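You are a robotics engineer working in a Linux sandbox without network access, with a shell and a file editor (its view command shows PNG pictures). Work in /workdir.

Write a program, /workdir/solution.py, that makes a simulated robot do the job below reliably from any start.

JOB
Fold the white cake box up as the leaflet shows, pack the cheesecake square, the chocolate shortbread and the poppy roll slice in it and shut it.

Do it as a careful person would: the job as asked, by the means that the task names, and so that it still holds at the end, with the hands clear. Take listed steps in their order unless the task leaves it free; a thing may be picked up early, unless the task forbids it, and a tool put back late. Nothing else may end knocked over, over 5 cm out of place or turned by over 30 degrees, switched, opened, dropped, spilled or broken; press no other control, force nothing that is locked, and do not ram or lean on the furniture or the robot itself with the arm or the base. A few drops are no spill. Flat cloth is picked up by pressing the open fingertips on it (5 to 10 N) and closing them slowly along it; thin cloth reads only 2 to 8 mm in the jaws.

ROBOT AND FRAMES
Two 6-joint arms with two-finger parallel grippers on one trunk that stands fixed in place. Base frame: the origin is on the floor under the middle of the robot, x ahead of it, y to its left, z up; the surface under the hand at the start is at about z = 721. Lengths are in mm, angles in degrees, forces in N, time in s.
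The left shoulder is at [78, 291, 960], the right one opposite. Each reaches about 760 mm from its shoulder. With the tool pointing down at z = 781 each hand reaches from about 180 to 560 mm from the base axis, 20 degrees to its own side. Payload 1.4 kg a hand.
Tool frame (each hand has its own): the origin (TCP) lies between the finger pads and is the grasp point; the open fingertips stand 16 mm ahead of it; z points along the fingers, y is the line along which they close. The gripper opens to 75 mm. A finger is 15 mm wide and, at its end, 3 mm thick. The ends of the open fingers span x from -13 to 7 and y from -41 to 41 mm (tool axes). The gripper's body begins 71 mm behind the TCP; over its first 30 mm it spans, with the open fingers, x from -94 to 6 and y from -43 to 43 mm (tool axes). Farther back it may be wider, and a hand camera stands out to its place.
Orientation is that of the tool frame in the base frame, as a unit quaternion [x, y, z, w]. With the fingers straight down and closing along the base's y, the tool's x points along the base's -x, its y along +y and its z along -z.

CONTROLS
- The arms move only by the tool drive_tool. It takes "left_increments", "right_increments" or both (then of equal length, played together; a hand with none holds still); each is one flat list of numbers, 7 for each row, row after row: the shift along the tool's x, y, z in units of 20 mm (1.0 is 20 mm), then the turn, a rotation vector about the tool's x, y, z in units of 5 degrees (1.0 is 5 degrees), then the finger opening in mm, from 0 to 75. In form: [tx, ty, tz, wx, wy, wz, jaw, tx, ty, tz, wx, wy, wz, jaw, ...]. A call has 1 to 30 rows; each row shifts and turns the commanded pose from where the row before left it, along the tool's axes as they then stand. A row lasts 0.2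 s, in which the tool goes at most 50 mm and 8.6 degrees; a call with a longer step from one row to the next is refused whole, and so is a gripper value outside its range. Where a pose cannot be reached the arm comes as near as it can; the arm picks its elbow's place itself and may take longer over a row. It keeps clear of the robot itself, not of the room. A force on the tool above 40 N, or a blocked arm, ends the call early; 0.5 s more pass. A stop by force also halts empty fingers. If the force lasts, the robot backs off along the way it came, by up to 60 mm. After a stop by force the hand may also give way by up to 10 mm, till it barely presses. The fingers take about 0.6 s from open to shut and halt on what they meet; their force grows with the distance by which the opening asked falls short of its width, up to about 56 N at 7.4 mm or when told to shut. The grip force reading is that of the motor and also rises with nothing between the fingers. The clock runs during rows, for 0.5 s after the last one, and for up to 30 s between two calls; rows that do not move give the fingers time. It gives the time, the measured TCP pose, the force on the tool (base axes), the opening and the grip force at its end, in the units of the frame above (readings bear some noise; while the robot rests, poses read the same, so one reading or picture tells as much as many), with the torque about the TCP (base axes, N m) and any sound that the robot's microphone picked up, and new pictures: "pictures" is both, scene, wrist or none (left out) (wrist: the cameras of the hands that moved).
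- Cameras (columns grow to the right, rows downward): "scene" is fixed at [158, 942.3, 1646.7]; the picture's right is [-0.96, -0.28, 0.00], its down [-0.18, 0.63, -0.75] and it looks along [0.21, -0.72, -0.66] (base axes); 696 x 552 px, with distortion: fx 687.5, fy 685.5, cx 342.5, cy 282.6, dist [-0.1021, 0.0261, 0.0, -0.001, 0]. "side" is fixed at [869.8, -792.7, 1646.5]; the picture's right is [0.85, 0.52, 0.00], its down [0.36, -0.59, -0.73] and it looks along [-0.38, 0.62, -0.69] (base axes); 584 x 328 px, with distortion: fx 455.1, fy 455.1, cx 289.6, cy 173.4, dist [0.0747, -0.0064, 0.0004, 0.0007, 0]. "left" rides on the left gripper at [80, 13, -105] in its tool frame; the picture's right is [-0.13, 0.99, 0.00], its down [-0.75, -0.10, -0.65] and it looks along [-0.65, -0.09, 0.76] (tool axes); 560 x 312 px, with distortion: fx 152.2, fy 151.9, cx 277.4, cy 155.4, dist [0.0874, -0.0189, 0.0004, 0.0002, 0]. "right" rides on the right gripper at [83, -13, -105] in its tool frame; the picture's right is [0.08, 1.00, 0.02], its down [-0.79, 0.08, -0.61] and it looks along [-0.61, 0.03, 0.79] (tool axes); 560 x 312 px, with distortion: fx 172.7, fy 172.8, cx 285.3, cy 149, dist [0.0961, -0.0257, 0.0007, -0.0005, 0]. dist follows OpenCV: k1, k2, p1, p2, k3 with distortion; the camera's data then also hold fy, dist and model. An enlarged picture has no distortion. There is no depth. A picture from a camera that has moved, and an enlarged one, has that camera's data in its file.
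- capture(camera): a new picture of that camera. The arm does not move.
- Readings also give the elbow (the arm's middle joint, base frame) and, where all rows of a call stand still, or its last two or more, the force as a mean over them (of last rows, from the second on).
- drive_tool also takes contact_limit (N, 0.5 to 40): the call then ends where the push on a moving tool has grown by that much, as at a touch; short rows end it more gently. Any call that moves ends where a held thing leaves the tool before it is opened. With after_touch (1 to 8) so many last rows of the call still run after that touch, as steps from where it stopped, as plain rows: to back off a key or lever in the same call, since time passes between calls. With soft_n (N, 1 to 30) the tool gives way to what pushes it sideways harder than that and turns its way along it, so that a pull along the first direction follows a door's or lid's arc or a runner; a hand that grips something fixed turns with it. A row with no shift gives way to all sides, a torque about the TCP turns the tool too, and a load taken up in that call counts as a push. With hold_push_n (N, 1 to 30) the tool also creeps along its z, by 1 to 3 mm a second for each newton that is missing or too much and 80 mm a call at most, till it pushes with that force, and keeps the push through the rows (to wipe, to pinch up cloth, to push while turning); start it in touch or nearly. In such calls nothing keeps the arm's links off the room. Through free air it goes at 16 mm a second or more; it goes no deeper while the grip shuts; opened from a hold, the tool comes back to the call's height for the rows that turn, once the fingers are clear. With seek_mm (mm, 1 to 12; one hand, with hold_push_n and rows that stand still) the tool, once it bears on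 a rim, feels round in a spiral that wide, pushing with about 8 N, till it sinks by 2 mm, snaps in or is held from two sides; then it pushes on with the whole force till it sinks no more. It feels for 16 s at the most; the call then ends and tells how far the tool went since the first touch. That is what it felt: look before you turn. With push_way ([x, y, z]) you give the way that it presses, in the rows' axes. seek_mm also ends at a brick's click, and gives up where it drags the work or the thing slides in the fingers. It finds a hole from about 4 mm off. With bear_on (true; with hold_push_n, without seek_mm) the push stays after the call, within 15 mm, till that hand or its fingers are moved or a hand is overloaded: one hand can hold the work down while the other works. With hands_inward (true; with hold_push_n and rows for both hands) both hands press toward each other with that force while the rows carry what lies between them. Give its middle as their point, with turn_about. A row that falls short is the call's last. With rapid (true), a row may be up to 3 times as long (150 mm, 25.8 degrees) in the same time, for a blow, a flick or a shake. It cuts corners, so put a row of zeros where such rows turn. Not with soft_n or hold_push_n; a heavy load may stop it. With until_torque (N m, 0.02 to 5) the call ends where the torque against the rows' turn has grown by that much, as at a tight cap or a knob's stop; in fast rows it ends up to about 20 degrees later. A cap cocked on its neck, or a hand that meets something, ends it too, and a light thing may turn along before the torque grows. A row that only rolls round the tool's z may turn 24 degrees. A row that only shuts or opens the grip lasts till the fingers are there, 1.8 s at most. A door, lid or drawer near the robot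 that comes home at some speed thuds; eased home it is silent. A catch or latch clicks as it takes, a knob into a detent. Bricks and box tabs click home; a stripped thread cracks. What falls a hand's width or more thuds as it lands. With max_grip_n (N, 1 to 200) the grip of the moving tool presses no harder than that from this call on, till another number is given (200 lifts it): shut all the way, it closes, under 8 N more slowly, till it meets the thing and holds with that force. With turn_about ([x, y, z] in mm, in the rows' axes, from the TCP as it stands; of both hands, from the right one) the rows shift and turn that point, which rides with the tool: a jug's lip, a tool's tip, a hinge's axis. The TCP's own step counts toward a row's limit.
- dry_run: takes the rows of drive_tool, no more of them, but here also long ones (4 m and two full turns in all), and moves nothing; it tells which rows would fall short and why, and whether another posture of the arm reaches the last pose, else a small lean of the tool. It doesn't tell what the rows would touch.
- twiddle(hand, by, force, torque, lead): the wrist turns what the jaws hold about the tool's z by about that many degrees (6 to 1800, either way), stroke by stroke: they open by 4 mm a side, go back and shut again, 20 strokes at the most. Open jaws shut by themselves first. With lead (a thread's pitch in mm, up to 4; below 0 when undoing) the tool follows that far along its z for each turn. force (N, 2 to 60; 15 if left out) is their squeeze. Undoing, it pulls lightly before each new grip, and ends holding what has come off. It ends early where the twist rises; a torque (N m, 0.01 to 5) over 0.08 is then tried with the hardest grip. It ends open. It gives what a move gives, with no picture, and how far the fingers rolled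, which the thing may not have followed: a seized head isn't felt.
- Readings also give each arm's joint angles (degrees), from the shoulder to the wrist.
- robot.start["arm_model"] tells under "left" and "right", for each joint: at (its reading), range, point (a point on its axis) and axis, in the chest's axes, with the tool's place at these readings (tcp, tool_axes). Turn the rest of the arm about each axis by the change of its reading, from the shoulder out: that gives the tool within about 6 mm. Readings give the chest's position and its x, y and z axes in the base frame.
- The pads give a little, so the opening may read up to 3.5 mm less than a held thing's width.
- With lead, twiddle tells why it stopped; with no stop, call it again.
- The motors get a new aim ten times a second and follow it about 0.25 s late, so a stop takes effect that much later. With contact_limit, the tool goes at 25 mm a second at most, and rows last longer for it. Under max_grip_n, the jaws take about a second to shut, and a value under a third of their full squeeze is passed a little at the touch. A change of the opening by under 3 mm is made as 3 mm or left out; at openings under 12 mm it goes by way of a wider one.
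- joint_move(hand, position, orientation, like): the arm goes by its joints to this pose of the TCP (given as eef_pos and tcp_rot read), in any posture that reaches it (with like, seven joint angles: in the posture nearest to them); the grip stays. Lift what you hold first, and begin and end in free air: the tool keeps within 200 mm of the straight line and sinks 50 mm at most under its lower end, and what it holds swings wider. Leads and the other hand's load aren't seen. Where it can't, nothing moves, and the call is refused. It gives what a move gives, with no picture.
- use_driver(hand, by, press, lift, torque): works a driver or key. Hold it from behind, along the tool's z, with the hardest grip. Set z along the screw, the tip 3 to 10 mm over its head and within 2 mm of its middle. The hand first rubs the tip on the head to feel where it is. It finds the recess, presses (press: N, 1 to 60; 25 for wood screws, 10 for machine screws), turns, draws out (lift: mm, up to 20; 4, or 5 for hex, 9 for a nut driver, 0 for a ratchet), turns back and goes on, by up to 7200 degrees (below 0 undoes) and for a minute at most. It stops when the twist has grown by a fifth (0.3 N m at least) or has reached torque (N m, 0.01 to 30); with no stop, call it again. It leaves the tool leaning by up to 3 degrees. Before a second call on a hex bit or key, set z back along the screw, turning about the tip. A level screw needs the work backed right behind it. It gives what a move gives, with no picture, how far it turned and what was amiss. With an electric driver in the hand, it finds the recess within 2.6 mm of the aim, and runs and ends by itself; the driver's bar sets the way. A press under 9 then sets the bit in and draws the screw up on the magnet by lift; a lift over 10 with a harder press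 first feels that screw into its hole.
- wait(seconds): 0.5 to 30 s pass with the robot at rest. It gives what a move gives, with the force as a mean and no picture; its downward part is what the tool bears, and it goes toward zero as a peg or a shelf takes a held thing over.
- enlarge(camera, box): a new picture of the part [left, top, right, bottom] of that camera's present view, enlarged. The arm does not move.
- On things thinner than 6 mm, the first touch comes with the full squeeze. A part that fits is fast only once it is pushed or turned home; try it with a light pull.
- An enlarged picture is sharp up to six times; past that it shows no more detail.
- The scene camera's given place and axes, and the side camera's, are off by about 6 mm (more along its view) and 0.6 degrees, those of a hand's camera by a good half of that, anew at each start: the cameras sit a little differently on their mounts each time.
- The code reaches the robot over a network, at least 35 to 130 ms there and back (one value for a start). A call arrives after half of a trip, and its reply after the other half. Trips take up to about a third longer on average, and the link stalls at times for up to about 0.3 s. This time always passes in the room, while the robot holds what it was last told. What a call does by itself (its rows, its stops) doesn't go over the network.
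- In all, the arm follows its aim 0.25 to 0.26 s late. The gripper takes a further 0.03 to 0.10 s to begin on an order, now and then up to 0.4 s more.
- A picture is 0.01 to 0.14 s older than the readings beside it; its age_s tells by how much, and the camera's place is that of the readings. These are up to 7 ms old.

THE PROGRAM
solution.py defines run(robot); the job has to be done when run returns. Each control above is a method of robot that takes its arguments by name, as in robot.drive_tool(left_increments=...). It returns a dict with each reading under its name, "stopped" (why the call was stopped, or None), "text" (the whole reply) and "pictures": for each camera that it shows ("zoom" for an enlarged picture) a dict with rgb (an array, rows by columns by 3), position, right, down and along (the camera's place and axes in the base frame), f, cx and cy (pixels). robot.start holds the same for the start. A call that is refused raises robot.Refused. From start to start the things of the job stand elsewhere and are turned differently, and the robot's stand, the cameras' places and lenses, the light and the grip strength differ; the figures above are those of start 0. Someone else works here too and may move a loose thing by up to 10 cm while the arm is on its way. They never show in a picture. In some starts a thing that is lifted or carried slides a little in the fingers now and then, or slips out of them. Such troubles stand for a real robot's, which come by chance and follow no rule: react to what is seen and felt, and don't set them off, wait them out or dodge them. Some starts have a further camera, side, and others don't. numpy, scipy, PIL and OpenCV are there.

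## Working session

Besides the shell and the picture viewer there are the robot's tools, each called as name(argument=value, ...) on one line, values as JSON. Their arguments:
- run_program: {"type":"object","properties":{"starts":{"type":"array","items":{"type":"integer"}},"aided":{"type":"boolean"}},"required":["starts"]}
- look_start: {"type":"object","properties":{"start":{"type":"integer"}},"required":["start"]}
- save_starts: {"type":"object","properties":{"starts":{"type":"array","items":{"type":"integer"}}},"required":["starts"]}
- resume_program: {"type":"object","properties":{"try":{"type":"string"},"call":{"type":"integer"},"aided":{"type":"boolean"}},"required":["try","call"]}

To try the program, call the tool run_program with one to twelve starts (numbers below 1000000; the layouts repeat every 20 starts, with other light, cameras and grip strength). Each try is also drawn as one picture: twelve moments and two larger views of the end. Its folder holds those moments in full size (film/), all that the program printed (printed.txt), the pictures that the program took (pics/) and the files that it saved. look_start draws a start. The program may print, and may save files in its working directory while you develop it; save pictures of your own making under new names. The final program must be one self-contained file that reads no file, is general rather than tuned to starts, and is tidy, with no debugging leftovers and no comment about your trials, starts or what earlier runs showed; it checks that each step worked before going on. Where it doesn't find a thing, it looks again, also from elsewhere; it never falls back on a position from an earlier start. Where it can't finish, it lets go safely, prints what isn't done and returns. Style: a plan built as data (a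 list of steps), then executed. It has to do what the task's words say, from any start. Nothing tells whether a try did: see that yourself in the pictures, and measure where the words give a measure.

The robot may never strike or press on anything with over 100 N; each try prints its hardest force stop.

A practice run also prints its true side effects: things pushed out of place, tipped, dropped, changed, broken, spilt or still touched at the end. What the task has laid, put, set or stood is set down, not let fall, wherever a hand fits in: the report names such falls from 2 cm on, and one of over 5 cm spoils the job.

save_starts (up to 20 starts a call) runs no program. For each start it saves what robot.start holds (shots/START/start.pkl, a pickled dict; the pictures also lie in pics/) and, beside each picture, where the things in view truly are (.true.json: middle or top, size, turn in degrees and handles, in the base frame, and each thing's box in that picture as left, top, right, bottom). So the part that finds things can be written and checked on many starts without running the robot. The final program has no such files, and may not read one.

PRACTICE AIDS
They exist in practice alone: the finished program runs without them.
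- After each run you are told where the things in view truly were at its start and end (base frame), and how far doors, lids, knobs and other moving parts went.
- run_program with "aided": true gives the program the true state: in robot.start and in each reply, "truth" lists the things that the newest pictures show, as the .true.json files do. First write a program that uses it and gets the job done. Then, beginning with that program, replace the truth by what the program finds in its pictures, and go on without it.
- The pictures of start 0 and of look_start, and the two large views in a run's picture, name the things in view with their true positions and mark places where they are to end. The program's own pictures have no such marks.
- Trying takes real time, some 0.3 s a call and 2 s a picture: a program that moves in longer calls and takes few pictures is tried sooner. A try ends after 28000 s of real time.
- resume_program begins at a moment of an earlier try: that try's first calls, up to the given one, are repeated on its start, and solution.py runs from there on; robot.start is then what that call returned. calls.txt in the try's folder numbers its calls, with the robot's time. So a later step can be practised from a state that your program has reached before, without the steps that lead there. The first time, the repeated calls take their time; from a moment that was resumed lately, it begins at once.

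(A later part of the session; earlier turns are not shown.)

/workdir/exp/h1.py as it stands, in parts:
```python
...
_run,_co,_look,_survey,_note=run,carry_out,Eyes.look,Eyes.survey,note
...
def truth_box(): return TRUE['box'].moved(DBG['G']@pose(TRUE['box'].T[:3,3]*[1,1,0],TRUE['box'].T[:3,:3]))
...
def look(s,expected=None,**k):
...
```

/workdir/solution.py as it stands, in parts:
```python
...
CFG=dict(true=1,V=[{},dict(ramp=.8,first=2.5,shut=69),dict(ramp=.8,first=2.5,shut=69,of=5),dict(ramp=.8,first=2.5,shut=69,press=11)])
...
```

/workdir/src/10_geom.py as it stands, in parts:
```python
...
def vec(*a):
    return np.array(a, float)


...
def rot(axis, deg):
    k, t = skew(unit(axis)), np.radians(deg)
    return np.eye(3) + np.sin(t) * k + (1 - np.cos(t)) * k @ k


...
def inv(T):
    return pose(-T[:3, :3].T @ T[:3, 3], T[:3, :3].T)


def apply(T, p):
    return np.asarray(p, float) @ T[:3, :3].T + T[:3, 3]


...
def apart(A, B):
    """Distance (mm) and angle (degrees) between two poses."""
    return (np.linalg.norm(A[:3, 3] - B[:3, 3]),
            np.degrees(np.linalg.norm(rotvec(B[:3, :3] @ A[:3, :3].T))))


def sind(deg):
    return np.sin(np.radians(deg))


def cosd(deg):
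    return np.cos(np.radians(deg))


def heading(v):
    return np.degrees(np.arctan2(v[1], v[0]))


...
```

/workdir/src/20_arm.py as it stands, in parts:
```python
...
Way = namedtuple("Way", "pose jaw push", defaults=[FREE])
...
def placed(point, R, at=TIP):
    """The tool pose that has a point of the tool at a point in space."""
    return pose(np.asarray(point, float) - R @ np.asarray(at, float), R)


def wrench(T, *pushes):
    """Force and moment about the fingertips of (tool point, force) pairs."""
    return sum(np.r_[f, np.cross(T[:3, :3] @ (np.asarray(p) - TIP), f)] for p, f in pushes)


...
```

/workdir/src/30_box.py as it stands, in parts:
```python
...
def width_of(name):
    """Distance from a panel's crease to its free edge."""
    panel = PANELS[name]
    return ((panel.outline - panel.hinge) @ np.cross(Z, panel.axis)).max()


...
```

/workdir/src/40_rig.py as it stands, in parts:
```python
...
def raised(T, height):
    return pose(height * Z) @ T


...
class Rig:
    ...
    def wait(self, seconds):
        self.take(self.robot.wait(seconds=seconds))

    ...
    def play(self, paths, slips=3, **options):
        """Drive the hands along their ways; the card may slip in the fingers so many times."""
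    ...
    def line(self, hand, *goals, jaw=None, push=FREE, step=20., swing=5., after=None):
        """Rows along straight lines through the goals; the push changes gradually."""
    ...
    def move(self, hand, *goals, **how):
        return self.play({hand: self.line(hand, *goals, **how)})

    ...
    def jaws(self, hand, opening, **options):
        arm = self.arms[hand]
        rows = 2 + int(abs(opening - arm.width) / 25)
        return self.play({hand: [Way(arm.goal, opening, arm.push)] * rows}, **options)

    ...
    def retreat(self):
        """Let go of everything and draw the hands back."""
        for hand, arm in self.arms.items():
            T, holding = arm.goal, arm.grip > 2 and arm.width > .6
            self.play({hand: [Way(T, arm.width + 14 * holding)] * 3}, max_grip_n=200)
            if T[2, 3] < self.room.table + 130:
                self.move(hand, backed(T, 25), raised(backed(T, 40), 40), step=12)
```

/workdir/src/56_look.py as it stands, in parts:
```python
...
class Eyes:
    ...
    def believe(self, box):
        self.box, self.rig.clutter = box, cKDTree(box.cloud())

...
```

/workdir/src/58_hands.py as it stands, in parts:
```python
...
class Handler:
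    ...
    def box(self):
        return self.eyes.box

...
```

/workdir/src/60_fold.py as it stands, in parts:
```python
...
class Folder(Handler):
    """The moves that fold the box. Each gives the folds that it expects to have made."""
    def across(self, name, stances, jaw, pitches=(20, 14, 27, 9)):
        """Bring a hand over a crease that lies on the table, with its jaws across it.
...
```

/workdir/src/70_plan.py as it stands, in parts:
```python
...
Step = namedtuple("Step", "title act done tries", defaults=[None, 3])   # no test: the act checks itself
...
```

```bash
cd /workdir && cat src/50_view.py src/52_eyes.py src/54_room.py src/56_look.py
```

```text
# ---------------------------------------------------------------- pictures

WIDEST = 3.2                                        # squared tangent up to which the lens model holds

Match = namedtuple("Match", "panel points normals rim offsets found")


def best_steps(strength, reach, least):
    """Where along each profile (half pixels apart) the likeliest step is, and if there is one."""
    offsets = (np.arange(strength.shape[1]) - (strength.shape[1] - 1) / 2) / 2
    peak = (strength >= np.roll(strength, 1, 1)) & (strength >= np.roll(strength, -1, 1)) & (strength > least)
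    merit = (peak * np.minimum(strength, 3 * least) * np.exp(-(offsets / reach) ** 2))[:, 1:-1]
    i, j = np.arange(len(merit)), merit.argmax(1) + 1
    a, b, c = strength[i, j - 1], strength[i, j], strength[i, j + 1]
    return offsets[j] + (a - c) / np.minimum(a - 2 * b + c, -1e-3) / 4, merit.max(1) > 0


class View:
    """A picture and the place that it was taken from.

    Its layers are brightness and tone. Tone is red against blue: 0 on the table, 1 on white
    card, and far more on anything baked."""

    def __init__(self, picture, table, arm=None):
        self.rgb = np.asarray(picture["rgb"])
        self.f, self.c = vec(picture["f"], picture.get("fy", picture["f"])), vec(picture["cx"], picture["cy"])
        self.lens = np.array(picture.get("dist", np.zeros(5)), float)
        axes = np.array([picture["right"], picture["down"], picture["along"]]).T
        self.T = self.given = pose(picture["position"], Rotation.from_matrix(axes).as_matrix())
        self.arm = arm
        if arm:
            self.posture = arm.q, arm.way, arm.push
            self.mount = inv(arm.fk(arm.q)) @ self.given
            self.T = self.place(arm.errors)
        logs = np.log(cv2.GaussianBlur(self.rgb.astype(np.float32), (0, 0), .7) + 8)
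        light, warmth = logs.mean(2), logs[..., 0] - logs[..., 2]
        self.layers = np.dstack([light, *(f(warmth, disc(3)) for f in (cv2.erode, cv2.dilate)),
                                 cv2.erode(light, disc(3))])
        samples, seen = self.read(GROUND[30:160:2, 50:-50:2] + table * Z)
        bright, cool, warm, darkest = samples[seen].T if seen.any() else self.layers.reshape(-1, 4).T
        white = np.percentile(bright, 75)
        rim = (darkest > white - .7) & (warm - cool > .12) & (warm - cool < .7)
        cool, warm = (np.median(cool[rim]), np.median(warm[rim])) if rim.sum() > 8 else (-.2, .1)
        self.tones = cool, warm
        self.layers = np.float32(np.dstack([light - white, (warmth - cool) / (warm - cool)]))

    def place(self, errors):
        q, way, push = self.posture
        return self.arm.fk(q + self.arm.bend(q, way, errors, push)) @ twist(errors[6:12], self.mount[:3, 3]) @ self.mount

    def sway(self):
        """The camera's shift and turn for a unit of each of the arm's errors."""
        here = inv(self.place(self.arm.errors))
        moves = [self.place(self.arm.errors + step) @ here for step in .01 * np.eye(len(Arm.PRIOR))]
        return np.array([np.r_[T[:3, 3], rotvec(T[:3, :3])] for T in moves]).T / .01

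    def project(self, points):
        """Pixels, and whether they are in the picture."""
        p = (points - self.T[:3, 3]) @ self.T[:3, :3]
        x, y = np.moveaxis(p[..., :2] / np.maximum(p[..., 2:], 1), -1, 0)
        r = np.minimum(x * x + y * y, WIDEST)
        k1, k2, p1, p2 = self.lens[:4]
        grow = 1 + r * (k1 + k2 * r) + 2 * (p1 * y + p2 * x)
        pixels = np.stack([x * grow + p2 * r, y * grow + p1 * r], -1) * self.f + self.c
        size = np.array(self.rgb.shape[1::-1])
        return pixels, (p[..., 2] > 15) & (r < WIDEST) & (np.abs(pixels - size / 2) < size / 2 - 3).all(-1)

    def sample(self, pixels):
        return np.stack([map_coordinates(layer, np.moveaxis(pixels, -1, 0), order=1, mode="nearest")
                         for layer in self.layers.T], -1)

    def read(self, points):
        pixels, seen = self.project(points)
        return self.sample(pixels), seen

    def kinds(self, points):
        """Whether table, something white or something baked is seen in line with some points."""
        samples, seen = self.read(points)
        light, tone = np.moveaxis(samples, -1, 0)
        lit = seen & (light > -1.1)
        return np.array([lit & (tone > -.7) & (tone < .45), lit & (tone > .55) & (tone < 2), seen & (tone > 2)])

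    def profiles(self, pixels, normals, reach):
        steps = np.arange(-reach - 1, reach + 1.1, .5)
        return np.moveaxis(self.sample(pixels[:, None] + steps[:, None] * normals[:, None]), -1, 0)

    def leverage(self, points, normals):
        """Pixels along the normals for each millimetre that the points shift."""
        moved = self.project(points[:, None] + np.r_[np.zeros((1, 3)), np.eye(3) / 10])[0]
        return 10 * np.einsum("nij,nj->ni", moved[:, 1:] - moved[:, :1], normals)

    def match(self, box, reach, names=NAMES):
        """The box's edge points that are in sight, and how far off they are found in the picture."""
        eye = self.T[:3, 3]
        folds = np.array([box.folds[name] for name in NAMES])
        use = np.isin(EDGES.panel, [NAMES.index(n) for n in names]) & (EDGES.cut | (folds[EDGES.panel] > 40))
        panel, point, out, cut = (column[use] for column in EDGES)
        frames = np.array([box.frame(name) for name in NAMES])[panel]
        points = np.einsum("nij,nj->ni", frames[:, :3, :3], point) + frames[:, :3, 3]
        out, face = np.einsum("nij,nj->ni", frames[:, :3, :3], out), frames[:, :3, 2]
        across = np.cross(points - eye, np.cross(face, out))
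        across /= np.linalg.norm(across, axis=1)[:, None]
        slant = (across * out).sum(1)
        across *= np.sign(slant)[:, None]
        points = points + CARD / 2 * np.where(cut[:, None], np.sign((across * face).sum(1))[:, None] * face, across)
        pixels, seen = self.project(points)
        along = self.project(points + np.cross(face, out))[0] - pixels
        normals = along[:, ::-1] * [1, -1] / (np.linalg.norm(along, axis=1)[:, None] + 1e-9)
        normals *= np.sign(((self.project(points + across)[0] - pixels) * normals).sum(1))[:, None]
        inside, outside = (box.sight(eye, points + side * across) for side in (-3, 4))
        inside[panel, np.arange(len(panel))] = np.nan
        seen &= ~(inside > 6).any(0) & ~(outside > -8).any(0)
        rim = np.isnan(outside).all(0)
        light, tone = self.profiles(pixels, normals, reach)
        seen &= light[:, light.shape[1] // 2 - 4:][:, :9].max(1) > -1.3
        lit, tone = light > -1.3, np.clip(tone, -.3, 1.3)
        fall = (tone[:, :-4] - tone[:, 4:]) * lit[:, :-4] * lit[:, 4:]
        step = np.abs(light[:, :-4] - light[:, 4:]) * lit[:, :-4] * lit[:, 4:] * 3 * (reach < 5)
        offsets, found = best_steps(np.where(rim[:, None], fall, step), reach, .2)
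        return Match(*(column[seen] for column in (panel, points, normals, rim, offsets, found)))


# ---------------------------------------------------------------- finding the box

def search(views, box, turns, reach):
    """The shift and turn of the box that best cover what is white and leave the table bare."""
    half = int(380 / CELL)
    cloud, centre = box.cloud(), box.T[:3, 3]
    layer = np.rint((cloud[:, 2] - centre[2]) / 17)
    maps = {}
    for k in np.unique(layer[layer < 5]):
        table, white, _ = sum(view.kinds(GROUND + (centre[2] + 17 * k) * Z) * 1. for view in views)
        maps[k] = np.float32((white / 2 - table) / np.maximum(1, table + white))
    found = []
    for angle in turns:
        spots, score = np.rint((cloud - centre) @ rot(Z, angle).T / CELL).astype(int)[:, :2] + half, 0
        for k, evidence in maps.items():
            shape = np.zeros((2 * half + 1,) * 2, np.float32)
            shape[tuple(spots[layer == k].T)] = 1
            shape = cv2.morphologyEx(shape, cv2.MORPH_CLOSE, np.ones((5, 5)))
            if k == 0:
                shape = 2 * shape - cv2.erode(shape, disc(6)) - cv2.dilate(shape, disc(5))
            score = score + cv2.filter2D(evidence, -1, shape, borderType=cv2.BORDER_CONSTANT)
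        score = np.where(around(centre) < reach, score, -np.inf)
        found.append((score.max(), angle, GROUND.reshape(-1, 3)[score.argmax()]))
    _, angle, spot = max(found, key=lambda f: f[0])
    return box.moved(pose(spot + centre[2] * Z, rot(Z, angle) @ box.T[:3, :3]))


def fit(views, box, doubts, reaches, arms=()):
    """Fit the box's place and the doubtful folds to its edges; with arms, their errors too.

    Gives the box and how sure it is: the standard errors of x, y, z, turn and those folds."""
    names, n = list(doubts), len(Arm.PRIOR)
    own = 5 + len(names)
    first = own + n * len(arms)
    spread = np.r_[30, 30, 10 if arms else .01, 8, list(doubts.values()), .5, np.tile(Arm.SPREAD, len(arms)),
                   np.ravel([np.repeat([.6, .1] if view.arm else [15, 1.5], 3) for view in views])]
    x = np.zeros(len(spread))
    x[own:first] = np.ravel([arm.errors - Arm.PRIOR for arm in arms])
    sways = [view.sway() if view.arm in arms else None for view in views]

    def adopt():
        for i, arm in enumerate(arms):
            arm.errors = Arm.PRIOR + x[own + n * i:][:n]
        for view, jitter in zip(views, x[first:].reshape(-1, 6)):
            T = view.place(view.arm.errors) if view.arm else view.given
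            view.T = twist(jitter, T[:3, 3]) @ T
        return Box(pose(box.T[:3, 3] + x[:3], rot(Z, x[3]) @ box.T[:3, :3]), {
            **box.folds, **{name: max(0., box.folds[name] + dx) for name, dx in zip(names, x[4:])}})

    def turning(point, axis):
        return np.radians(np.r_[np.cross(point, axis), axis])

    for reach in reaches:
        shape, rows, misses = adopt(), [], []
        hinges = [turning(shape.at(name, *PANELS[name].hinge), shape.frame(name)[:3, :3] @ PANELS[name].axis)
                  for name in names]
        moves = np.array([*np.eye(6)[:3], turning(shape.T[:3, 3], Z), *hinges]).T
        for k, view in enumerate(views):
            found = view.match(shape, reach)
            panel, points, normals, rim, offsets, _ = (column[found.found] for column in found)
            pull = view.leverage(points, normals)
            pull = np.c_[pull, np.cross(points, pull)]
            J = np.zeros((len(pull), len(x)))
            J[:, :own - 1], J[:, own - 1] = pull @ moves, rim
            for i, name in enumerate(names):
                J[:, 4 + i] *= np.isin(panel, [NAMES.index(member) for member in family(name)])
            if view.arm in arms:
                J[:, own + n * arms.index(view.arm):][:, :n] = -pull @ sways[k]
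            J[:, first + 6 * k:][:, :6] = -pull @ np.array(
                [*np.eye(6)[:3], *(turning(view.T[:3, 3], axis) for axis in np.eye(3))]).T
            rows.append(J)
            misses.append(offsets - x[own - 1] * rim)
        J, miss, step, scale = np.vstack(rows), np.hstack(misses), np.zeros(len(x)), max(.8, reach / 3.5)
        for _ in range(4):
            weight = (scale + (miss - J @ step) ** 2 / scale) ** -2
            H = J.T @ (J * weight[:, None]) + np.diag(spread ** -2)
            step = np.linalg.solve(H, J.T @ (weight * miss) - x / spread ** 2)
        x += step
    return adopt(), np.sqrt(np.diag(np.linalg.inv(H)))[:own - 1]


def support(views, box, names=NAMES):
    """The share of the edge points in sight that are found where the box has them, and their number."""
    good = np.hstack([m.found & (np.abs(m.offsets) < 1.3) for m in (view.match(box, 2, names) for view in views)])
    return good.sum() / max(1, len(good)), good.sum()


def find_blank(views, arms, table):
    """The flat blank, whichever way round it fits better, while the arms' errors are unknown."""
    def fitted(guess):
        for arm in arms:
            arm.errors = Arm.PRIOR
        return fit(views, guess, {}, (24, 18, 12, 8, 5, 3, 2), arms)[0]

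    first = search(views, Box(pose([350, 0, table + CARD / 2])), range(-90, 90, 4), 600)
    second = search(views, first, range(168, 193, 4), 300)
    return fitted(max(first, second, key=lambda guess: support(views, fitted(guess))[1]))


# ---------------------------------------------------------------- the table and the pastries

TALL = 290.                                         # taken for the height of what can't be seen past
PASTRIES = {"cheesecake square": 4, "chocolate shortbread": 4, "poppy roll slice": 20}     # corners; the paler first

Pastry = namedtuple("Pastry", "foot yaw width height corners")


def footprint(points):
    """The cells of the map under a cloud of points."""
    marks = np.zeros(GROUND.shape[:2], np.uint8)
    marks[cells(points)] = 1
    return cv2.morphologyEx(marks, cv2.MORPH_CLOSE, np.ones((5, 5))) > 0


def votes(views, z):
    """For each cell at some height: how many views see table, white and baked things there."""
    return sum(view.kinds(GROUND + z * Z) * 1 for view in views)


def chart_room(views, table, covered):
    """For each cell: how far it lies from the table's near edge, and how high things may stand on it.

    Whatever stands on a cell is lower than any ray that passes over it and ends on the table."""
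    blue, white, baked = votes(views, table)
    framed = sum(view.project(GROUND + table * Z)[1] * 1 for view in views)
    bare = np.uint8(blue >= np.maximum(np.clip((white + baked) / 2, 1, 3), framed / 5))
    bare = cv2.morphologyEx(bare, cv2.MORPH_OPEN, disc(2))
    patches = cv2.connectedComponents(cv2.morphologyEx(bare | covered, cv2.MORPH_CLOSE, disc(2)))[1]
    clear = patches == np.median(patches[covered])
    seen = clear & (bare > 0)
    front = GROUND[seen.argmax(0), np.arange(seen.shape[1])][seen.any(0)]
    pairs = np.random.default_rng(0).choice(front, (200, 2))
    origin, inward = max(((a, unit(np.cross(b - a, Z))) for a, b in pairs if b[1] > a[1]),
                         key=lambda line: (np.abs((front - line[0]) @ line[1]) < 5).sum())
    depth, along = (GROUND - origin) @ inward, GROUND @ np.cross(Z, inward)
    ends = np.percentile(along[seen & (np.abs(depth - 90) < 80)], (.3, 99.7))
    beyond = np.abs(along - np.clip(along, *ends))
    heights = np.full(bare.shape, TALL, np.float32)
    for height in (110, 80, 55, 35, 20, 10):
        heights[votes(views, table + height)[0] >= 2] = height
    heights[clear | (depth < 12)] = 0
    heights = cv2.medianBlur(cv2.morphologyEx(heights, cv2.MORPH_OPEN, disc(2)), 5)
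    return depth, np.where((beyond > 8) & ~covered, np.clip(beyond - 50, 55, TALL), heights)


def prism(pastry):
    angles = pastry.yaw + (np.arange(pastry.corners) + .5) * 360 / pastry.corners
    ring = np.c_[cosd(angles), sind(angles), 0 * angles] * pastry.width / 2 / cosd(180 / pastry.corners)
    return pastry.foot + np.r_[ring, ring + pastry.height * Z]


def fit_pastry(views, guess, spread):
    """Fit place, turn, width and height to the outline; gives the share of it that then fits."""
    def shaped(x):
        return Pastry(guess.foot + [*x[:2], 0], *(guess[1:4] + x[2:]), guess.corners)

    x, spread = np.zeros(5), np.array(spread, float)
    for reach in (10, 7, 5, 3, 2):
        corners, rows, misses, count = prism(shaped(x)), [np.zeros((0, 5))], [[]], 0
        moves = np.stack([prism(shaped(x + step)) - corners for step in np.eye(5)], -1)
        for view in views:
            pixels, seen = view.project(corners)
            if not seen.all():
                continue
            hull = cv2.convexHull(np.float32(pixels), returnPoints=False)[:, 0]
            sides = pixels[np.roll(hull, -1)] - pixels[hull]
            lengths = np.linalg.norm(sides, axis=1)
            at = np.interp((np.arange(48) + .5) / 48 * lengths.sum(), np.r_[0, lengths.cumsum()], np.arange(len(hull) + 1))
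            side, share = at.astype(int), (at % 1)[:, None]
            mix = np.eye(len(corners))[hull[side]] * (1 - share) + np.eye(len(corners))[np.roll(hull, -1)[side]] * share
            normals = sides[side, ::-1] * [1, -1] / lengths[side, None]
            light, tone = view.profiles(mix @ pixels, normals, reach)
            tone = np.clip(tone, 1, 3.5)
            offsets, found = best_steps((tone[:, :-4] - tone[:, 4:]) * (light[:, 4:] > -1.3), reach, .5)
            rows.append(np.einsum("ni,nc,cij->nj", view.leverage(mix @ corners, normals), mix, moves)[found])
            misses.append(offsets[found] - .5)
            count += (found | (light[:, -1] > -1.3)).sum()
        J, miss, scale = np.vstack(rows), np.hstack(misses), max(1, reach / 2.5)
        weight = (scale + miss ** 2 / scale) ** -2
        x += np.linalg.solve(J.T @ (J * weight[:, None]) + np.diag(spread ** -2), J.T @ (weight * miss) - x / spread ** 2)
    return shaped(x), (np.abs(miss) < 1.2).sum() / max(count, 30)


def find_pastries(views, table, where, names):
    """Those of some pastries that lie on certain cells of the map."""
    blue, white, baked = votes(views, table + 12)
    evidence = np.float32(where & (baked > 1.5 * (blue + white)))
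    evidence, found = cv2.filter2D(evidence, -1, np.float32(disc(6) / disc(6).sum())), []
    while evidence.max() > .55 and len(found) < 12:
        foot = GROUND.reshape(-1, 3)[cv2.blur(evidence, (3, 3)).argmax()] + (table + 1) * Z
        evidence[around(foot) < 46] = 0
        near = sorted((view for view in views if view.kinds(foot[None] + 12 * Z)[2]),
                      key=lambda view: np.linalg.norm(view.T[:3, 3] - foot))[:8]
        pastry, share = max((fit_pastry(near, Pastry(foot, yaw, 51., 21., corners), (15, 15, 25, 3, 2))
                             for yaw, corners in ((0, 20), (0, 4), (30, 4), (60, 4))), key=lambda f: f[1])
        top = pastry.foot + pastry.height * Z + np.mgrid[-15:16:6, -15:16:6, :1].reshape(3, -1).T
        if share > .65:
            found.append((share, np.median([view.read(top)[0][:, 0] for view in near]), pastry))
    distinct = []
    for _, light, pastry in sorted(found, key=lambda f: -f[0]):
        if all(np.linalg.norm(pastry.foot - other.foot) > 40 for _, other in distinct):
            distinct.append((light, pastry))
    named = {}
    for corners in set(PASTRIES.values()):
        alike = [name for name in PASTRIES if name in names and PASTRIES[name] == corners]
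        shaped = [f for f in distinct if f[1].corners == corners][:len(alike)]
        named.update(zip(alike, (pastry for _, pastry in sorted(shaped, key=lambda f: -f[0]))))
    return named


# ---------------------------------------------------------------- looking

class Eyes:
    """Keeps track of the box and of what stands round it."""

    def __init__(self, rig):
        self.rig, self.box, self.pastries, self.heights = rig, None, {}, None
        self.views = [View(picture, rig.room.table, rig.arms.get(camera))
                      for camera, picture in rig.robot.start["pictures"].items()]

    def snap(self, camera):
        reply = self.rig.robot.capture(camera=camera)
        return View(reply["pictures"][camera], self.rig.room.table, self.rig.arms.get(camera))

    def believe(self, box):
        self.box, self.rig.clutter = box, cKDTree(box.cloud())

    def overview(self):
        """Pictures of the whole table from both hands."""
        rig, views = self.rig, []
        for hand in sorted(HANDS, key=lambda h: rig.arms[h].side * rig.arms[h].goal[1, 3]):
            arm = rig.arms[hand]
            rig.park(rig.other(hand))
            rig.travel(hand, placed([290, 70 * arm.side, rig.room.table + 215], downward(180, 8)), 75)
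            views.append(self.snap(hand))
            rig.park(hand)
            views.append(self.snap(hand))
        return views

    def chart(self):
        """Map the table and find the pastries in the pictures of the flat blank."""
        table = self.box.T[2, 3] - CARD / 2
        depth, self.heights = chart_room(self.views, table, footprint(self.box.cloud()))
        self.rig.room = Room(table, depth)
        self.pastries = find_pastries(self.views, table, (depth > 0) & (self.heights < TALL), PASTRIES)
        bulky = cv2.dilate(cv2.erode(np.uint8(self.heights > 55), disc(6)), disc(9))
        for pastry in self.pastries.values():
            self.heights = np.minimum(self.heights, np.where(around(pastry.foot) < np.where(bulky, 46, 100), 1, TALL))
        self.furnish()

    def furnish(self, but=None):
        """Tell the arms what stands on the table."""
        heights, room = np.float32(self.heights), self.rig.room
        for pastry in (self.pastries[name] for name in self.pastries if name != but):
            outline = np.transpose(cells(prism(pastry)[:pastry.corners])[::-1])
            heights = cv2.fillPoly(heights.copy(), [np.int32(outline)], pastry.height + 6)
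        self.rig.room = Room(room.table, room.depth, heights)

    def stances(self, hand, count):
        """Postures from which pictures of the blank tell most about an arm's errors."""
        rig, arm, random = self.rig, self.rig.arms[hand], np.random.default_rng(1)
        probe, choices = copy(next(view for view in self.views if view.arm is arm)), []
        outline = apply(self.box.T, EDGES.point[EDGES.cut])
        for _ in range(3000):
            tip = self.box.at("base", *random.uniform([-140, -350, 65], [140, 200, 170]))
            T = placed(tip, turn(random.uniform(-.65, .65, 3) * [1, 1, 0]) @ downward(random.uniform(0, 360)))
            q, spare = arm.ik(T)
            if spare < 12 or len(choices) >= 12 * count:
                continue
            probe.posture, probe.T = (q, 0., FREE), T @ probe.mount
            pixels, seen = probe.project(outline)
            if np.mean(seen & (pixels[:, 1] < probe.c[1] + 10)) > .4 and (rig.gaps(hand, q, 75) > (45, 25, 45)).all():
                sway = probe.sway()
                sway = np.r_[sway[:3] - skew(tip) @ sway[3:], 300 * sway[3:]]
                choices.append((T, q, np.c_[sway, np.eye(6)[:, :3], np.r_[np.cross(Z, tip), 300 * Z] / 57]))
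        doubt, chosen = np.diag(np.r_[Arm.SPREAD, 5, 5, 5, .5] ** 2), []
        for _ in range(min(count, len(choices))):
            gains = [np.linalg.det(np.eye(6) + J @ doubt @ J.T) for _, _, J in choices]
            chosen.append(choices.pop(int(np.argmax(gains))))
            J = chosen[-1][2]
            doubt = np.linalg.inv(np.linalg.inv(doubt) + J.T @ J)
        while chosen:
            yield chosen.pop(int(np.argmin([np.abs(q - arm.q).sum() for _, q, _ in chosen])))[0]

    def survey(self):
        """Find the flat blank, and learn the arms' errors from its known outline."""
        rig, arms = self.rig, list(self.rig.arms.values())
        self.views += self.overview()
        self.believe(find_blank(self.views, arms, rig.room.table))
        self.chart()
        for hand in HANDS:
            for T in self.stances(hand, 10):
                if rig.route(hand, T) is not None:
                    rig.travel(hand, T)
                    self.views.append(self.snap(hand))
            rig.park(hand)
        self.believe(fit(self.views, self.box, {}, (12, 8, 5, 3, 2, 2), arms)[0])
        self.chart()

    def look(self, expected=None):
        views = [self.snap(hand) for hand in HANDS]
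        self.believe(self.box.folded(expected or {}))
        return views

    def inspect(self, name):
        views = self.look()
        pastry, share = fit_pastry(views, self.pastries[name], (6, 6, 8 * (PASTRIES[name] == 4) + .01, 1, .5))
        note("inspect", share, pastry.foot - self.pastries[name].foot, pastry.yaw - self.pastries[name].yaw)
        return pastry
```

```bash
cd /workdir && cat src/65_pack.py src/70_plan.py exp/dbg.py exp/h1.py off.py lg ed.py
```

```text
# ---------------------------------------------------------------- packing

SOFT_GRIP = 3.5                                     # newtons that leave no dent


def astride_pastry(foot, azimuth, pitch):
    """The tool round a pastry, with the fingertips just clear of what it lies on."""
    T = placed(foot, downward(azimuth, -pitch), (-2, 0, 8))
    return raised(T, foot[2] + 4 - apply(T, [[6, 0, 16], [-6, 0, 16]])[:, 2].min())


class Packer(Handler):
    """Sets the pastries into the box."""

    def pair(self, picks, puts, origin, T, least):
        """The best merit with the box at T, and a way to pick up and one to put down for it."""
        walls, pairs = cKDTree(self.box.moved(T).cloud()), [(least, None)]
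        puts = self.ranked(puts, T @ inv(origin), SCANT)
        for merit, pick, (p, r) in picks:
            free = (walls.query(p, distance_upper_bound=80)[0] - r).min()
            pairs += [(min(merit + 8, worth, free + 6, 15) - abs(pick.detail - put.detail) / 12 - pick.detail / 50, [pick, put])
                      for worth, put, _ in puts if put.hand == pick.hand]
        return max(pairs, key=by_merit)

    def pack(self, name, spot, closing):
        """Take a pastry to a spot of the base, with the jaws closing in a given direction there."""
        rig, eyes, origin = self.rig, self.eyes, self.box.T
        pastry = eyes.pastries[name]
        eyes.furnish(but=name)
        picks = self.ranked([Option(hand, [raised(T, 45), T], 75, pitch) for pitch in range(0, 56, 4)
                             for azimuth in pastry.yaw + np.arange(0, 360, 360 / pastry.corners)
                             for T in [astride_pastry(pastry.foot, azimuth, pitch)] for hand in HANDS], np.eye(4), 0)
        eyes.furnish()
        note("picks", [(round(m, 1), o.hand, o.detail) for m, o, _ in picks[:2]])
        puts = self.clear((Option(hand, [raised(T, 68), raised(T, 25), T], pastry.width + 9, pitch)
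                           for pitch in range(0, 41, 4) for azimuth in heading(origin[:3, 0]) + closing + vec(90, -90)
                           for T in [astride_pastry(self.box.at("base", *spot, CARD / 2), azimuth, pitch)]
                           for hand in HANDS), -1)
        pick, put = self.arrange(partial(self.pair, picks, list(puts), origin))
        note("pack", pick.hand, pick.detail, put.detail)
        hand, arm = pick.hand, rig.arms[pick.hand]
        rig.park(rig.other(hand))
        rig.travel(hand, pick.poses[0], 75)
        rig.settle(hand)
        seen = eyes.inspect(name)
        T = pose(seen.foot - pastry.foot) @ about(pastry.foot, rot(Z, seen.yaw - pastry.yaw)) @ pick.poses[1]
        over, near, down = self.box.T @ inv(origin) @ np.array(put.poses)
        rig.move(hand, raised(T, 28))
        rig.settle(hand)
        rig.move(hand, T, step=10)
        rig.settle(hand)
        rig.play({hand: [Way(T, 0)] * 8}, slips=0, max_grip_n=SOFT_GRIP)
        lifted = raised(blend(T, down, .08), over[2, 3] - T[2, 3])
        rig.play({hand: rig.line(hand, raised(T, 15), lifted, over, step=14, swing=4)}, slips=0)
        rig.settle(hand)
        rig.play({hand: rig.line(hand, raised(down, 12), down, step=8)}, slips=0)
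        rig.jaws(hand, arm.width + 10, max_grip_n=200)
        rig.move(hand, near, over)
        del eyes.pastries[name]
        eyes.furnish()


# ---------------------------------------------------------------- the plan

Step = namedtuple("Step", "title act done tries", defaults=[None, 3])   # no test: the act checks itself


def make_plan(rig, eyes):
    """The job as a list of stages, each a list of steps that build on each other."""
    folder, packer = Folder(rig, eyes), Packer(rig, eyes)

    def bent(name, low, high=180):
        return lambda: low <= eyes.box.folds[name] <= high

    def stood(name, angle):
        return [Step(f"prise the {name} off the table", partial(folder.prise, name), bent(name, 25), 6),
                Step(f"stand the {name} up", partial(folder.stand, name, angle), bent(name, 55))]

    def squared(name, force, angle):
        return stood(name, 127) + [Step(f"crease the {name} square", partial(folder.overfold, name, force, angle), bent(name, 83))]

    def ears(end):
        return [Step(f"turn the {name} in", partial(folder.ear, name), bent(name, 83))
                for name in (f"far {end} ear", f"near {end} ear")]

    return [[Step("find the blank", eyes.survey)],
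            squared("far side", 12, 150),
            squared("near side", 12, 150),
            ears("front"),
            [Step("roll the front wall over the ears", folder.front, bent("inner wall", 80))],
            ears("back"),
            [Step("raise the back wall and the lid", folder.raise_back)],
            squared("far wing", 24, 160),
            squared("near wing", 24, 160),
            stood("flap", 122),
            [Step(f"pack the {name}", partial(packer.pack, name, spot, closing))
             for name, spot, closing in zip(PASTRIES, ((35, -35), (-35, -35), (0, 31)), (90, 90, 0))],
            [Step("shut the lid", folder.shut)]]


def carry_out(stage, rig, eyes):
    """Work at the first step that is not done till all are; gives what stood in the way."""
    tried, passed, trouble = [], [], None
    while step := next((s for s in stage if not (s.done() if s.done else s in passed)), None):
        if tried.count(step) == step.tries:
            return trouble or "it does not stay as it should"
        tried.append(step)
        note("STEP", step.title)
        try:
            eyes.look(step.act())
            passed.append(step)
        except Failure as failure:
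            trouble = failure
            print(f"Trouble on trying to {step.title}: {failure}")
            rig.retreat()
            eyes.look()
    return None


def run(robot):
    rig = Rig(robot)
    eyes = Eyes(rig)
    plan = make_plan(rig, eyes)
    while plan and not (trouble := carry_out(plan[0], rig, eyes)):
        plan.pop(0)
    for hand in HANDS:
        rig.park(hand)
    if plan:
        print(f"Stopped, since {trouble}. Not done: " + "; ".join(step.title for stage in plan for step in stage))
    else:
        print("The box is folded, packed and shut.")
import pickle,time,traceback
np.set_printoptions(precision=1,suppress=True,linewidth=200,legacy='1.25')
LOG=open('log.txt','w')
import builtins
def note(*a): builtins.print(*[np.round(x,1) if isinstance(x,float) else x for x in a],file=LOG,flush=True)
SH={'left side':'sF','right side':'sN','left front ear':'feF','right front ear':'feN','left back ear':'beF','right back ear':'beN','front wall':'fw','wall top':'wt','inner wall':'iw','back wall':'bw','lid':'lid','left lid wing':'wF','right lid wing':'wN','lid flap':'fl'}
def myname(n): return n.replace('left','far').replace('right','near').replace('lid ','')
AB={myname(k):v for k,v in SH.items()}
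LAST={}; TRUE={'box':Box(np.eye(4))}
def soak(r):
    b=TRUE['box']; T=b.T; f=dict(b.folds)
    for t in r.get('truth') or []:
        if t['name']=='white cake box': T=pose(t['centre'],rot(Z,t['yaw']-180)); TRUE['tilt']=t['tilt']
        elif t['name'][15:] in SH and 'now' in t: f[myname(t['name'][15:])]=t['now']
        elif 'box' not in t['name']: TRUE[t['name']]=t
    b=Box(T,f)
    for t in r.get('truth') or []:
        if t['name']=='white cake box lid' and not any(u['name'].endswith('back wall') for u in r['truth']):
            a=np.arange(0,100,1.); b=b.folded({'back wall':a[np.argmin([np.linalg.norm(b.folded({'back wall':x}).at('lid',0,-227.6)-t['centre']) for x in a])]})
    TRUE['box']=b
LAST2={}
def tstr(full=False,L=LAST):
    b=TRUE['box']; s=''
    for k,v in [('box',"[%.0f,%.0f,%.0f]y%.0ft%s"%(*b.T[:3,3],heading(b.T[:3,0]),TRUE.get('tilt')))]+[(AB[n],'=%d'%round(b.folds[n])) for n in AB]:
        if L.get(k,'=0')!=v or (full and v!='=0'): s+=k+v+' '
        L[k]=v
    return s
DBG={'on':True,'n':0,'views':[],'looks':[],'eyes':None}
def trace(rig,paths):
    r=rig.reply; o=f"    #{DBG['n']}"; e=DBG['eyes']; Bi=inv(e.box.T) if e and e.box else np.eye(4)
    f=lambda v:'['+' '.join('%.0f'%x for x in v)+']'
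    for h in paths:
        a=rig.arms[h]; p=apply(Bi@a.pose,TIP)
        o+=f" {h[0]}{f(p)} e{f(p-apply(Bi@a.goal,TIP))} w{a.width:.1f}"+(f" g{a.grip:.0f}" if a.grip>1 else '')
    ex={k:v for k,v in r.items() if v is not None and not k.startswith(('left_','right_','chest','left joints','right joints')) and k not in('text','time','pictures','truth','arm_model','stops so far') and not MOCK}
    note(o,tstr(L=LAST2) if r.get('truth') else '',str(ex)[:90] if ex else '')
class Counted:
    def __init__(s,robot): s.r=robot; s.start=robot.start; s.Refused=robot.Refused; soak(s.start)
    def __getattr__(s,k):
        def f(**a): DBG['n']+=1; r=getattr(s.r,k)(**a); soak(r); return r
        return f
_vi=View.__init__
def _init(s,picture,table,arm=None):
    _vi(s,picture,table,arm); s.id=len(DBG['views']); b=TRUE['box']
    p=dict(picture); p['rgb']=cv2.imencode('.png',np.asarray(p['rgb']))[1]
    DBG['views'].append((p,table,arm and (arm.name,arm.q,arm.way,arm.push),b.T,b.folds,DBG['n']))
View.__init__=_init
def xyw(b): return np.r_[b.T[:3,3],heading(b.T[:3,0])]
def dump(rig,eyes,**more):
    S={k:v for k,v in rig.robot.start.items() if k!='pictures'}
    pickle.dump(dict(start=S,views=DBG['views'],looks=DBG['looks'],errors={h:a.errors for h,a in rig.arms.items()},table=rig.room.table,
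        box=eyes.box and (eyes.box.T,eyes.box.folds),true={k:v for k,v in TRUE.items() if k!='box'},**more),open('d.pkl','wb'))
MOCK=[]
import os,zlib,base64,builtins
_run,_co,_look,_survey,_note=run,carry_out,Eyes.look,Eyes.survey,note
DBG.update(stage=-1,cks={},G=np.eye(4),on=False)
def print(*a): builtins.print(*a); _note('PRINT',*a)
def note(*a):
    if a[0]=='STEP':
        rig,eyes=DBG['rig'],DBG['eyes']
        if a[1]==CFG.get('stop') or DBG['n']>CFG.get('calls',1e9): raise SystemExit
        DBG['on']=any(k in a[1] for k in CFG.get('trace',[]))
        DBG['cks'][DBG['n']]=zlib.compress(pickle.dumps(dict(stage=DBG['stage'],n=DBG['n'],G=DBG['G'],arms={h:x.__dict__ for h,x in rig.arms.items()},
            table=rig.room.table,depth=np.float16(rig.room.depth),box=eyes.box and (eyes.box.T,eyes.box.folds),true=(TRUE['box'].T,TRUE['box'].folds),
            pastries={k:tuple(p) for k,p in eyes.pastries.items()},packed={k:tuple(p) for k,p in getattr(eyes,'packed',{}).items()},heights=eyes.heights)))
        a=('#%d'%DBG['n'],*a[1:],'cpu%d'%time.process_time())
    _note(*a)
def truth_box(): return TRUE['box'].moved(DBG['G']@pose(TRUE['box'].T[:3,3]*[1,1,0],TRUE['box'].T[:3,:3]))
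def survey(s):
    _survey(s); t=TRUE['box'].T; DBG['G']=s.box.T@inv(pose(t[:3,3]*[1,1,0],t[:3,:3])); note('cal',xyw(s.box),list(s.pastries))
def look(s,expected=None,**k):
    if MOCK: s.believe(s.box.folded(expected or {})); return []
    before=s.box; views=_look(s,expected,**k); DBG['looks'].append(([v.id for v in views],before.T,before.folds,expected,DBG['n']))
    o=''
    if s.rig.reply.get('truth'):
        t=truth_box(); o=tstr()
        if CFG.get('true'): s.believe(t)
        else:
            e=(xyw(s.box)-xyw(t))[[0,1,3]]; o+='|'+(str(e) if (abs(e)>[2,2,1.5]).any() else '')+' '.join('%s%+d'%(AB[n],s.box.folds[n]-t.folds[n]) for n in AB if abs(s.box.folds[n]-t.folds[n])>4)
    else: o=str(xyw(s.box)[[0,1,3]].round())+' '.join('%s=%d'%(AB[n],s.box.folds[n]) for n in AB if abs(s.box.folds[n]-before.folds[n])>2)
    if len(o)>1: note('  look#%d'%DBG['n'],o)
    return views
Eyes.survey,Eyes.look=survey,look
def carry_out(stage,rig,eyes):
    DBG.update(rig=rig,eyes=eyes); DBG['stage']+=1
    if CK and DBG['stage']<CK['stage']: return
    if CK and DBG['stage']==CK['stage']:
        for h,x in rig.arms.items(): x.__dict__.update(CK['arms'][h])
        if MOCK:
            for h,x in rig.arms.items(): rig.robot.r.T[h]=x.command
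        DBG.update(n=CK['n'],G=CK['G']); rig.room=Room(CK['table'],np.float32(CK['depth'])); eyes.heights=CK['heights']; TRUE['box']=Box(*CK['true'])
        eyes.pastries={k:Pastry(*p) for k,p in CK['pastries'].items()}; eyes.packed={k:Pastry(*p) for k,p in CK.get('packed',{}).items()}; eyes.believe(Box(*CK['box'])); eyes.furnish()
    return _co(stage,rig,eyes)
def run(robot):
    global CK
    if MOCK and len(MOCK)>1: CK=MOCK[1]
    CK=CK and pickle.loads(zlib.decompress(base64.b64decode(CK) if isinstance(CK,str) else CK))
    robot=Counted(robot)
    if CK: robot.start=dict(robot.start,pictures={})
    try: _run(robot)
    except SystemExit: pass
    finally: _note('END',DBG['n'],tstr(True),'t%d cpu%d'%(DBG['rig'].reply['time'],time.process_time())); dump(DBG['rig'],DBG['eyes'],cks=DBG['cks'],G=DBG['G'])
import glob,pickle,sys
def note(*a): pass
exec(''.join(open(f).read() for f in sorted(glob.glob('/workdir/src/*.py'))))
np.set_printoptions(precision=1,suppress=True,linewidth=200)
def start(n): return pickle.load(open(f'/workdir/shots/{n}/start.pkl','rb'))
import json,time
def things(n): return {t['name']:t for f in glob.glob(f'/workdir/shots/{n}/pics/*true.json') for t in json.load(open(f))['things']}
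def draw(v,box,reach=3,k=2):
    I=cv2.resize(v.rgb,None,fx=k,fy=k,interpolation=cv2.INTER_CUBIC); m=v.match(box,reach)
    for p,n,o,f,r in zip(v.project(m.points)[0],m.normals,m.offsets,m.found,m.rim):
        cv2.circle(I,tuple(np.int32(np.rint((p+.5)*k-.5))),1,((0,255,0) if r else (0,0,255)) if f and abs(o)<1.3 else (255,0,0),-1)
    return I
def sheet(T,c):
    T=T+[T[0]*0]*(-len(T)%c); cv2.imwrite('/workdir/pics/m.png',np.vstack([np.hstack(T[i:i+c]) for i in range(0,len(T),c)])[...,::-1])
def xyw(b): return np.r_[b.T[:3,3],heading(b.T[:3,0])]
class D: pass
def load(path,cal=True,upto=None):
    d=D(); d.__dict__.update(pickle.load(open(path+'/d.pkl','rb'))); d.arms={h:Arm(d.start,h) for h in HANDS}; d.raw=d.views
    if cal:
        for h in HANDS: d.arms[h].errors=d.errors[h]
    def view(i):
        p,table,a,T,f,n=d.raw[i]; p=dict(p); p['rgb']=cv2.imdecode(p['rgb'],1); arm=None
        if a: arm=d.arms[a[0]]; arm.q,arm.way,arm.push=a[1:]
        v=View(p,table,arm); v.true=Box(T,f); v.n=n; return v
    d.view=view; d.views=[view(i) for i in range(len(d.raw))[:upto]]
    return d
import zlib
def restore(n,ck=None):
    ck=pickle.loads(zlib.decompress(ck or open(f'/workdir/ck/{n}','rb').read()))
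    class R: pass
    R.start=dict(start(n),pictures={}); rig=Rig(R); eyes=Eyes(rig)
    for h,x in rig.arms.items(): x.__dict__.update(ck['arms'][h])
    rig.room=Room(ck['table'],np.float32(ck['depth'])); eyes.heights=ck['heights']; eyes.pastries={k:Pastry(*p) for k,p in ck['pastries'].items()}; eyes.believe(Box(*ck['box'])); eyes.furnish()
    return rig,eyes
def topview(rig,eyes,k=2):
    H=(rig.room.distances==0).sum(2)*8.; I=np.zeros(H.shape+(3,),np.uint8); I[:]=(90,130,220); I[rig.room.depth<0]=60; I[footprint(eyes.box.cloud())]+=30
    I[H>0]=np.c_[np.full((H>0).sum(),255),np.clip(255-H[H>0]*2.2,0,255),0*H[H>0]]
    return I
def flip(I,k=2): return cv2.resize(I[::-1,::-1],None,fx=k,fy=k,interpolation=0)
#!/usr/bin/env python3
"""lg run [from_call [to_call]] : compact log"""
import sys,glob,re
a=int(sys.argv[2]) if len(sys.argv)>2 else 0; b=int(sys.argv[3]) if len(sys.argv)>3 else 9999
for p in sorted(glob.glob(f'/workdir/runs/{sys.argv[1]}*')):
    o=p[14:]; n=0
    for l in open(p+'/log.txt'):
        m=re.search(r'#(\d+)',l); n=int(m[1]) if m else n
        if (l.startswith('    #') and len(sys.argv)<5 and 'stopped' not in l) or not a<=n<=b or l.startswith('merit 12'): continue
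        l=re.sub(r"cpu\d+|the | off| table|chosen|'|\.0\b|,(?= )|look",'',l.rstrip()).replace('left','L').replace('right','R')[:200]
        o+=('\n' if l.startswith(('#','    #','END')) else ' ')+re.sub(' +',' ',l.strip())
    print(o if len(o)<5000 else o[:1500]+"\n...CUT...\n"+o[-3400:])
def sub(f,a,b,n=1):
    f=P(f); s=open(f).read(); assert a in s,(f,a); assert n==0 or s.count(a)==1,(f,a,s.count(a)); open(f,'w').write(s.replace(a,b))
def cut(f,a,b,new=''):
    f=P(f); s=open(f).read(); i=s.index(a); j=s.index(b,i) if b else len(s); open(f,'w').write(s[:i]+new+s[j:])
def P(f):
    import glob
    return glob.glob(f'/workdir/src/{f}_*.py')[0] if isinstance(f,int) else f
```

```bash
cd /workdir && cat > exp/x1.py <<'EOF'
def bite(self,name,roll=11,ramp=.8,first=2.5,of=5,press=16,shut=69,step=4,inw=0.,pitches=(20,14,27,9),keep=0):
    rig, length = self.rig, width_of(name); b0=self.box.T
    hand, H, R, finger = self.across(name, (((length - 27, 0, 68), -5), ((length - 27, 0, 2), -5), ((length - 42, 0, 25), 40)), 75, pitches)
    arm, fold = rig.arms[hand], 0; b0=TRUE['box'].T
    reach, height = length * cosd(fold), length * sind(fold)
    def stance(point, tilt, at): return H @ placed(point, rot(-Y, tilt) @ R, at)
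    outer, inner, inward = finger(75), finger(-75), -H[:3, 0]
    rig.move(hand, stance([reach + 9, 0, 12], -5, outer))
    rig.move(hand, stance([reach + 9, 0, -2], -5, outer), step=5)
    goal = reach - 3
    for _ in range(4):
        T = stance([goal, 0, -2], -5, outer)
        rig.move(hand, T, step=3, push=wrench(T, (outer, inward - Z)))
        short = apply(inv(H) @ arm.pose, outer)[0] - (reach - 2)
        if short < 0: break
        goal -= short + 2
    d1=apart(b0,TRUE['box'].T)[0]
    T = stance(apply(inv(H) @ arm.pose, outer) * [1, 1, 0] - 2 * Z, -1.2, outer)
    rig.move(hand, T, swing=2, push=wrench(T, (outer, inw*inward - 3 * Z)))
    rig.move(hand, T, push=wrench(T, (outer, inw*inward - of * Z), (inner, -press * Z)))
    rig.jaws(hand, shut); r=[arm.width,arm.grip]
    pin = apply(inv(H) @ arm.pose, finger(-arm.width)) * [1, 1, 0]
    behind, ways, top = arm.width - reach, [], fold
    for angle in np.arange(fold + step, 100, step):
        edge = vec(behind + length * cosd(angle), length * sind(angle))
        width = np.sqrt(edge @ edge - height ** 2)
        tilt = heading(edge) - heading((width, height))
        if tilt <= roll:
            T, top = stance(pin, tilt - 1.2, finger(-width)), angle
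            ways.append(Way(T, min(shut, width - first - ramp*(angle-fold)/4), wrench(T, (finger(-width), -(press+keep*of) * Z))))
    rig.play({hand: ways}); rig.wait(1); r+=[arm.grip,TRUE['box'].folds[name]]
    T = stance(pin, 5, finger(-75))
    rig.play({hand: rig.line(hand, T, jaw=75, after=ways[-1])})
    rig.move(hand, raised(T, 8), raised(T, 65)); self.eyes.look()
    return np.round(r+[d1,apart(b0,TRUE['box'].T)[0]]).astype(int)
def make_plan(rig,eyes):
    F=Folder(rig,eyes)
    def go():
        eyes.look=lambda *a,**k: eyes.believe(truth_box()); res={}
        try:
          for k in range(CFG.get('N',4)):
            for i,v in enumerate(CFG['V']):
                for name in ('near side','far side'):
                    try: r=bite(F,name,**v); r=('+' if r[3]>4 else '-')+'%d/%d/%d,d%d/%d'%(*r[:3],*r[4:])
                    except Failure as f: r=str(f)[:40]; rig.retreat(); eyes.look()
                    res.setdefault((i,name[0]),[]).append(r)
        finally:
          for k in sorted(res): _note('BITE',*k,*res[k])
        raise SystemExit
    return [[Step('x',go)]]*3
EOF
X=x1 ./mk 'true=1,V=[{},dict(of=8),dict(of=8,keep=1,press=13),dict(of=8,pitches=(30,25,20))]' 051 35
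```

```text
(no output)
```

resume_program(try="051_start33", call=35, aided=true)

```text
start 33: the program ran to its end; ended at 784 s after 397 calls; force stops 0; side effects: none; picture: runs/054_start33/film.png
truly, at the start (base frame, mm): white cake box middle [345.0, 120.0, 721.0], turned 155.0 degrees; cheesecake square middle [375.0, -227.0, 733.0], turned -51.0 degrees; white cake box inside top [344.0, 119.0, 722.0], turned 155.0 degrees; chocolate shortbread middle [541.0, -11.0, 733.0], turned -112.0 degrees; poppy roll slice middle [590.0, 154.0, 731.0], turned -14.0 degrees; white cake box left lid wing middle [340.0, -134.0, 721.0], turned to 0.0 degrees (shut 90.0, open 0.0); white cake box lid middle [248.0, -87.0, 721.0], turned to 0.0 degrees (shut 90.0, open 0.0); white cake box left back ear middle [397.0, -32.0, 721.0], turned to 0.0 degrees (shut 90.0, open 0.0); white cake box right side middle [244.0, 167.0, 721.0], turned to 0.0 degrees (shut 90.0, open 0.0); white cake box back wall middle [296.0, 15.0, 721.0], turned to -0.0 degrees (shut 90.0, open 0.0); white cake box lid flap middle [203.0, -184.0, 721.0], turned to 0.0 degrees (shut 90.0, open 0.0); white cake box right back ear middle [195.0, 63.0, 721.0], turned to 0.0 degrees (shut 90.0, open 0.0); white cake box front wall middle [394.0, 224.0, 721.0], turned to -0.0 degrees (shut 90.0, open 0.0); white cake box left side middle [446.0, 72.0, 721.0], turned to -0.0 degrees (shut 90.0, open 0.0); white cake box right front ear middle [293.0, 273.0, 721.0], turned to -0.0 degrees (shut 90.0, open 0.0); white cake box right lid wing middle [153.0, -46.0, 721.0], turned to 0.0 degrees (shut 90.0, open 0.0)
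truly, at the end (base frame, mm): white cake box middle [329.0, 118.0, 721.0], turned 152.0 degrees; cheesecake square middle [375.0, -227.0, 733.0], turned -51.0 degrees; white cake box inside top [329.0, 117.0, 722.0], turned 152.0 degrees; chocolate shortbread middle [541.0, -11.0, 733.0], turned -112.0 degrees; poppy roll slice middle [590.0, 154.0, 731.0], turned -14.0 degrees; white cake box left side middle [428.0, 65.0, 722.0], turned to 0.0 degrees (shut 90.0, open 0.0); white cake box left front ear middle [483.0, 168.0, 722.0], turned to 0.1 degrees (shut 90.0, open 0.0); white cake box left back ear middle [373.0, -36.0, 722.0], turned to 0.0 degrees (shut 90.0, open 0.0); white cake box front wall middle [384.0, 220.0, 722.0], turned to 0.1 degrees (shut 90.0, open 0.0); white cake box back wall middle [275.0, 16.0, 722.0], turned to 0.0 degrees (shut 90.0, open 0.0); white cake box wall top middle [397.0, 245.0, 722.0], turned to -0.0 degrees (shut 90.0, open 0.0); white cake box inner wall middle [410.0, 270.0, 722.0], turned to -0.0 degrees (shut 90.0, open 0.0); white cake box right side middle [230.0, 171.0, 722.0], turned to 0.1 degrees (shut 90.0, open 0.0); white cake box left lid wing middle [311.0, -135.0, 722.0], turned to 0.1 degrees (shut 90.0, open 0.0); white cake box right front ear middle [286.0, 274.0, 722.0], turned to 0.1 degrees (shut 90.0, open 0.0); white cake box right back ear middle [176.0, 69.0, 722.0], turned to 0.1 degrees (shut 90.0, open 0.0)
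truly, parts that move: white cake box left lid wing turns from 90 (shut) to 0 (open) degrees: 0 at the start, 0 to 0.1 on the way, 0.1 at the end; white cake box lid turns from 90 (shut) to 0 (open) degrees: 0 at the start, 0 to 0 on the way, 0 at the end; white cake box left back ear turns from 90 (shut) to 0 (open) degrees: 0 at the start, 0 to 0.1 on the way, 0 at the end; white cake box right side turns from 90 (shut) to 0 (open) degrees: 0 at the start, 0 to 11.6 on the way, 0.1 at the end; white cake box back wall turns from 90 (shut) to 0 (open) degrees: -0 at the start, -0 to 0.1 on the way, 0 at the end; white cake box lid flap turns from 90 (shut) to 0 (open) degrees: 0 at the start, 0 to 0 on the way, 0 at the end; white cake box right back ear turns from 90 (shut) to 0 (open) degrees: 0 at the start, 0 to 0.2 on the way, 0.1 at the end; white cake box front wall turns from 90 (shut) to 0 (open) degrees: -0 at the start, -0 to 0.1 on the way, 0.1 at the end
```

```bash
cd /workdir && grep -E "BITE|END" $(./last)/log.txt | cut -c1-200
```

```text
BITE 0 f +71/10/6,d5/5 -71/9/0,d5/7 -71/11/0,d4/5 -71/10/0,d6/7
BITE 0 n +71/10/7,d2/3 +71/9/6,d3/3 -70/8/0,d5/5 +71/8/7,d4/4
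BITE 1 f +71/12/8,d5/7 +70/9/7,d6/9 -71/11/0,d6/7 +71/13/6,d3/4
BITE 1 n +70/5/6,d5/6 +70/7/6,d11/11 -71/9/0,d4/4 -71/6/0,d4/3
BITE 2 f +71/9/10,d2/3 +71/11/10,d2/3 +71/11/10,d4/6 +71/10/10,d2/4
BITE 2 n +71/10/9,d4/4 +70/8/9,d4/3 +70/7/9,d7/7 -69/3/0,d8/10
BITE 3 f +71/11/7,d4/5 +71/13/6,d2/6 +71/13/8,d2/5 +71/11/7,d7/10
BITE 3 n -71/11/0,d4/4 +71/8/6,d4/4 -71/11/0,d5/5 -70/8/0,d3/4
END 432 box[329,118,721]y-28t0  t784 cpu5
```

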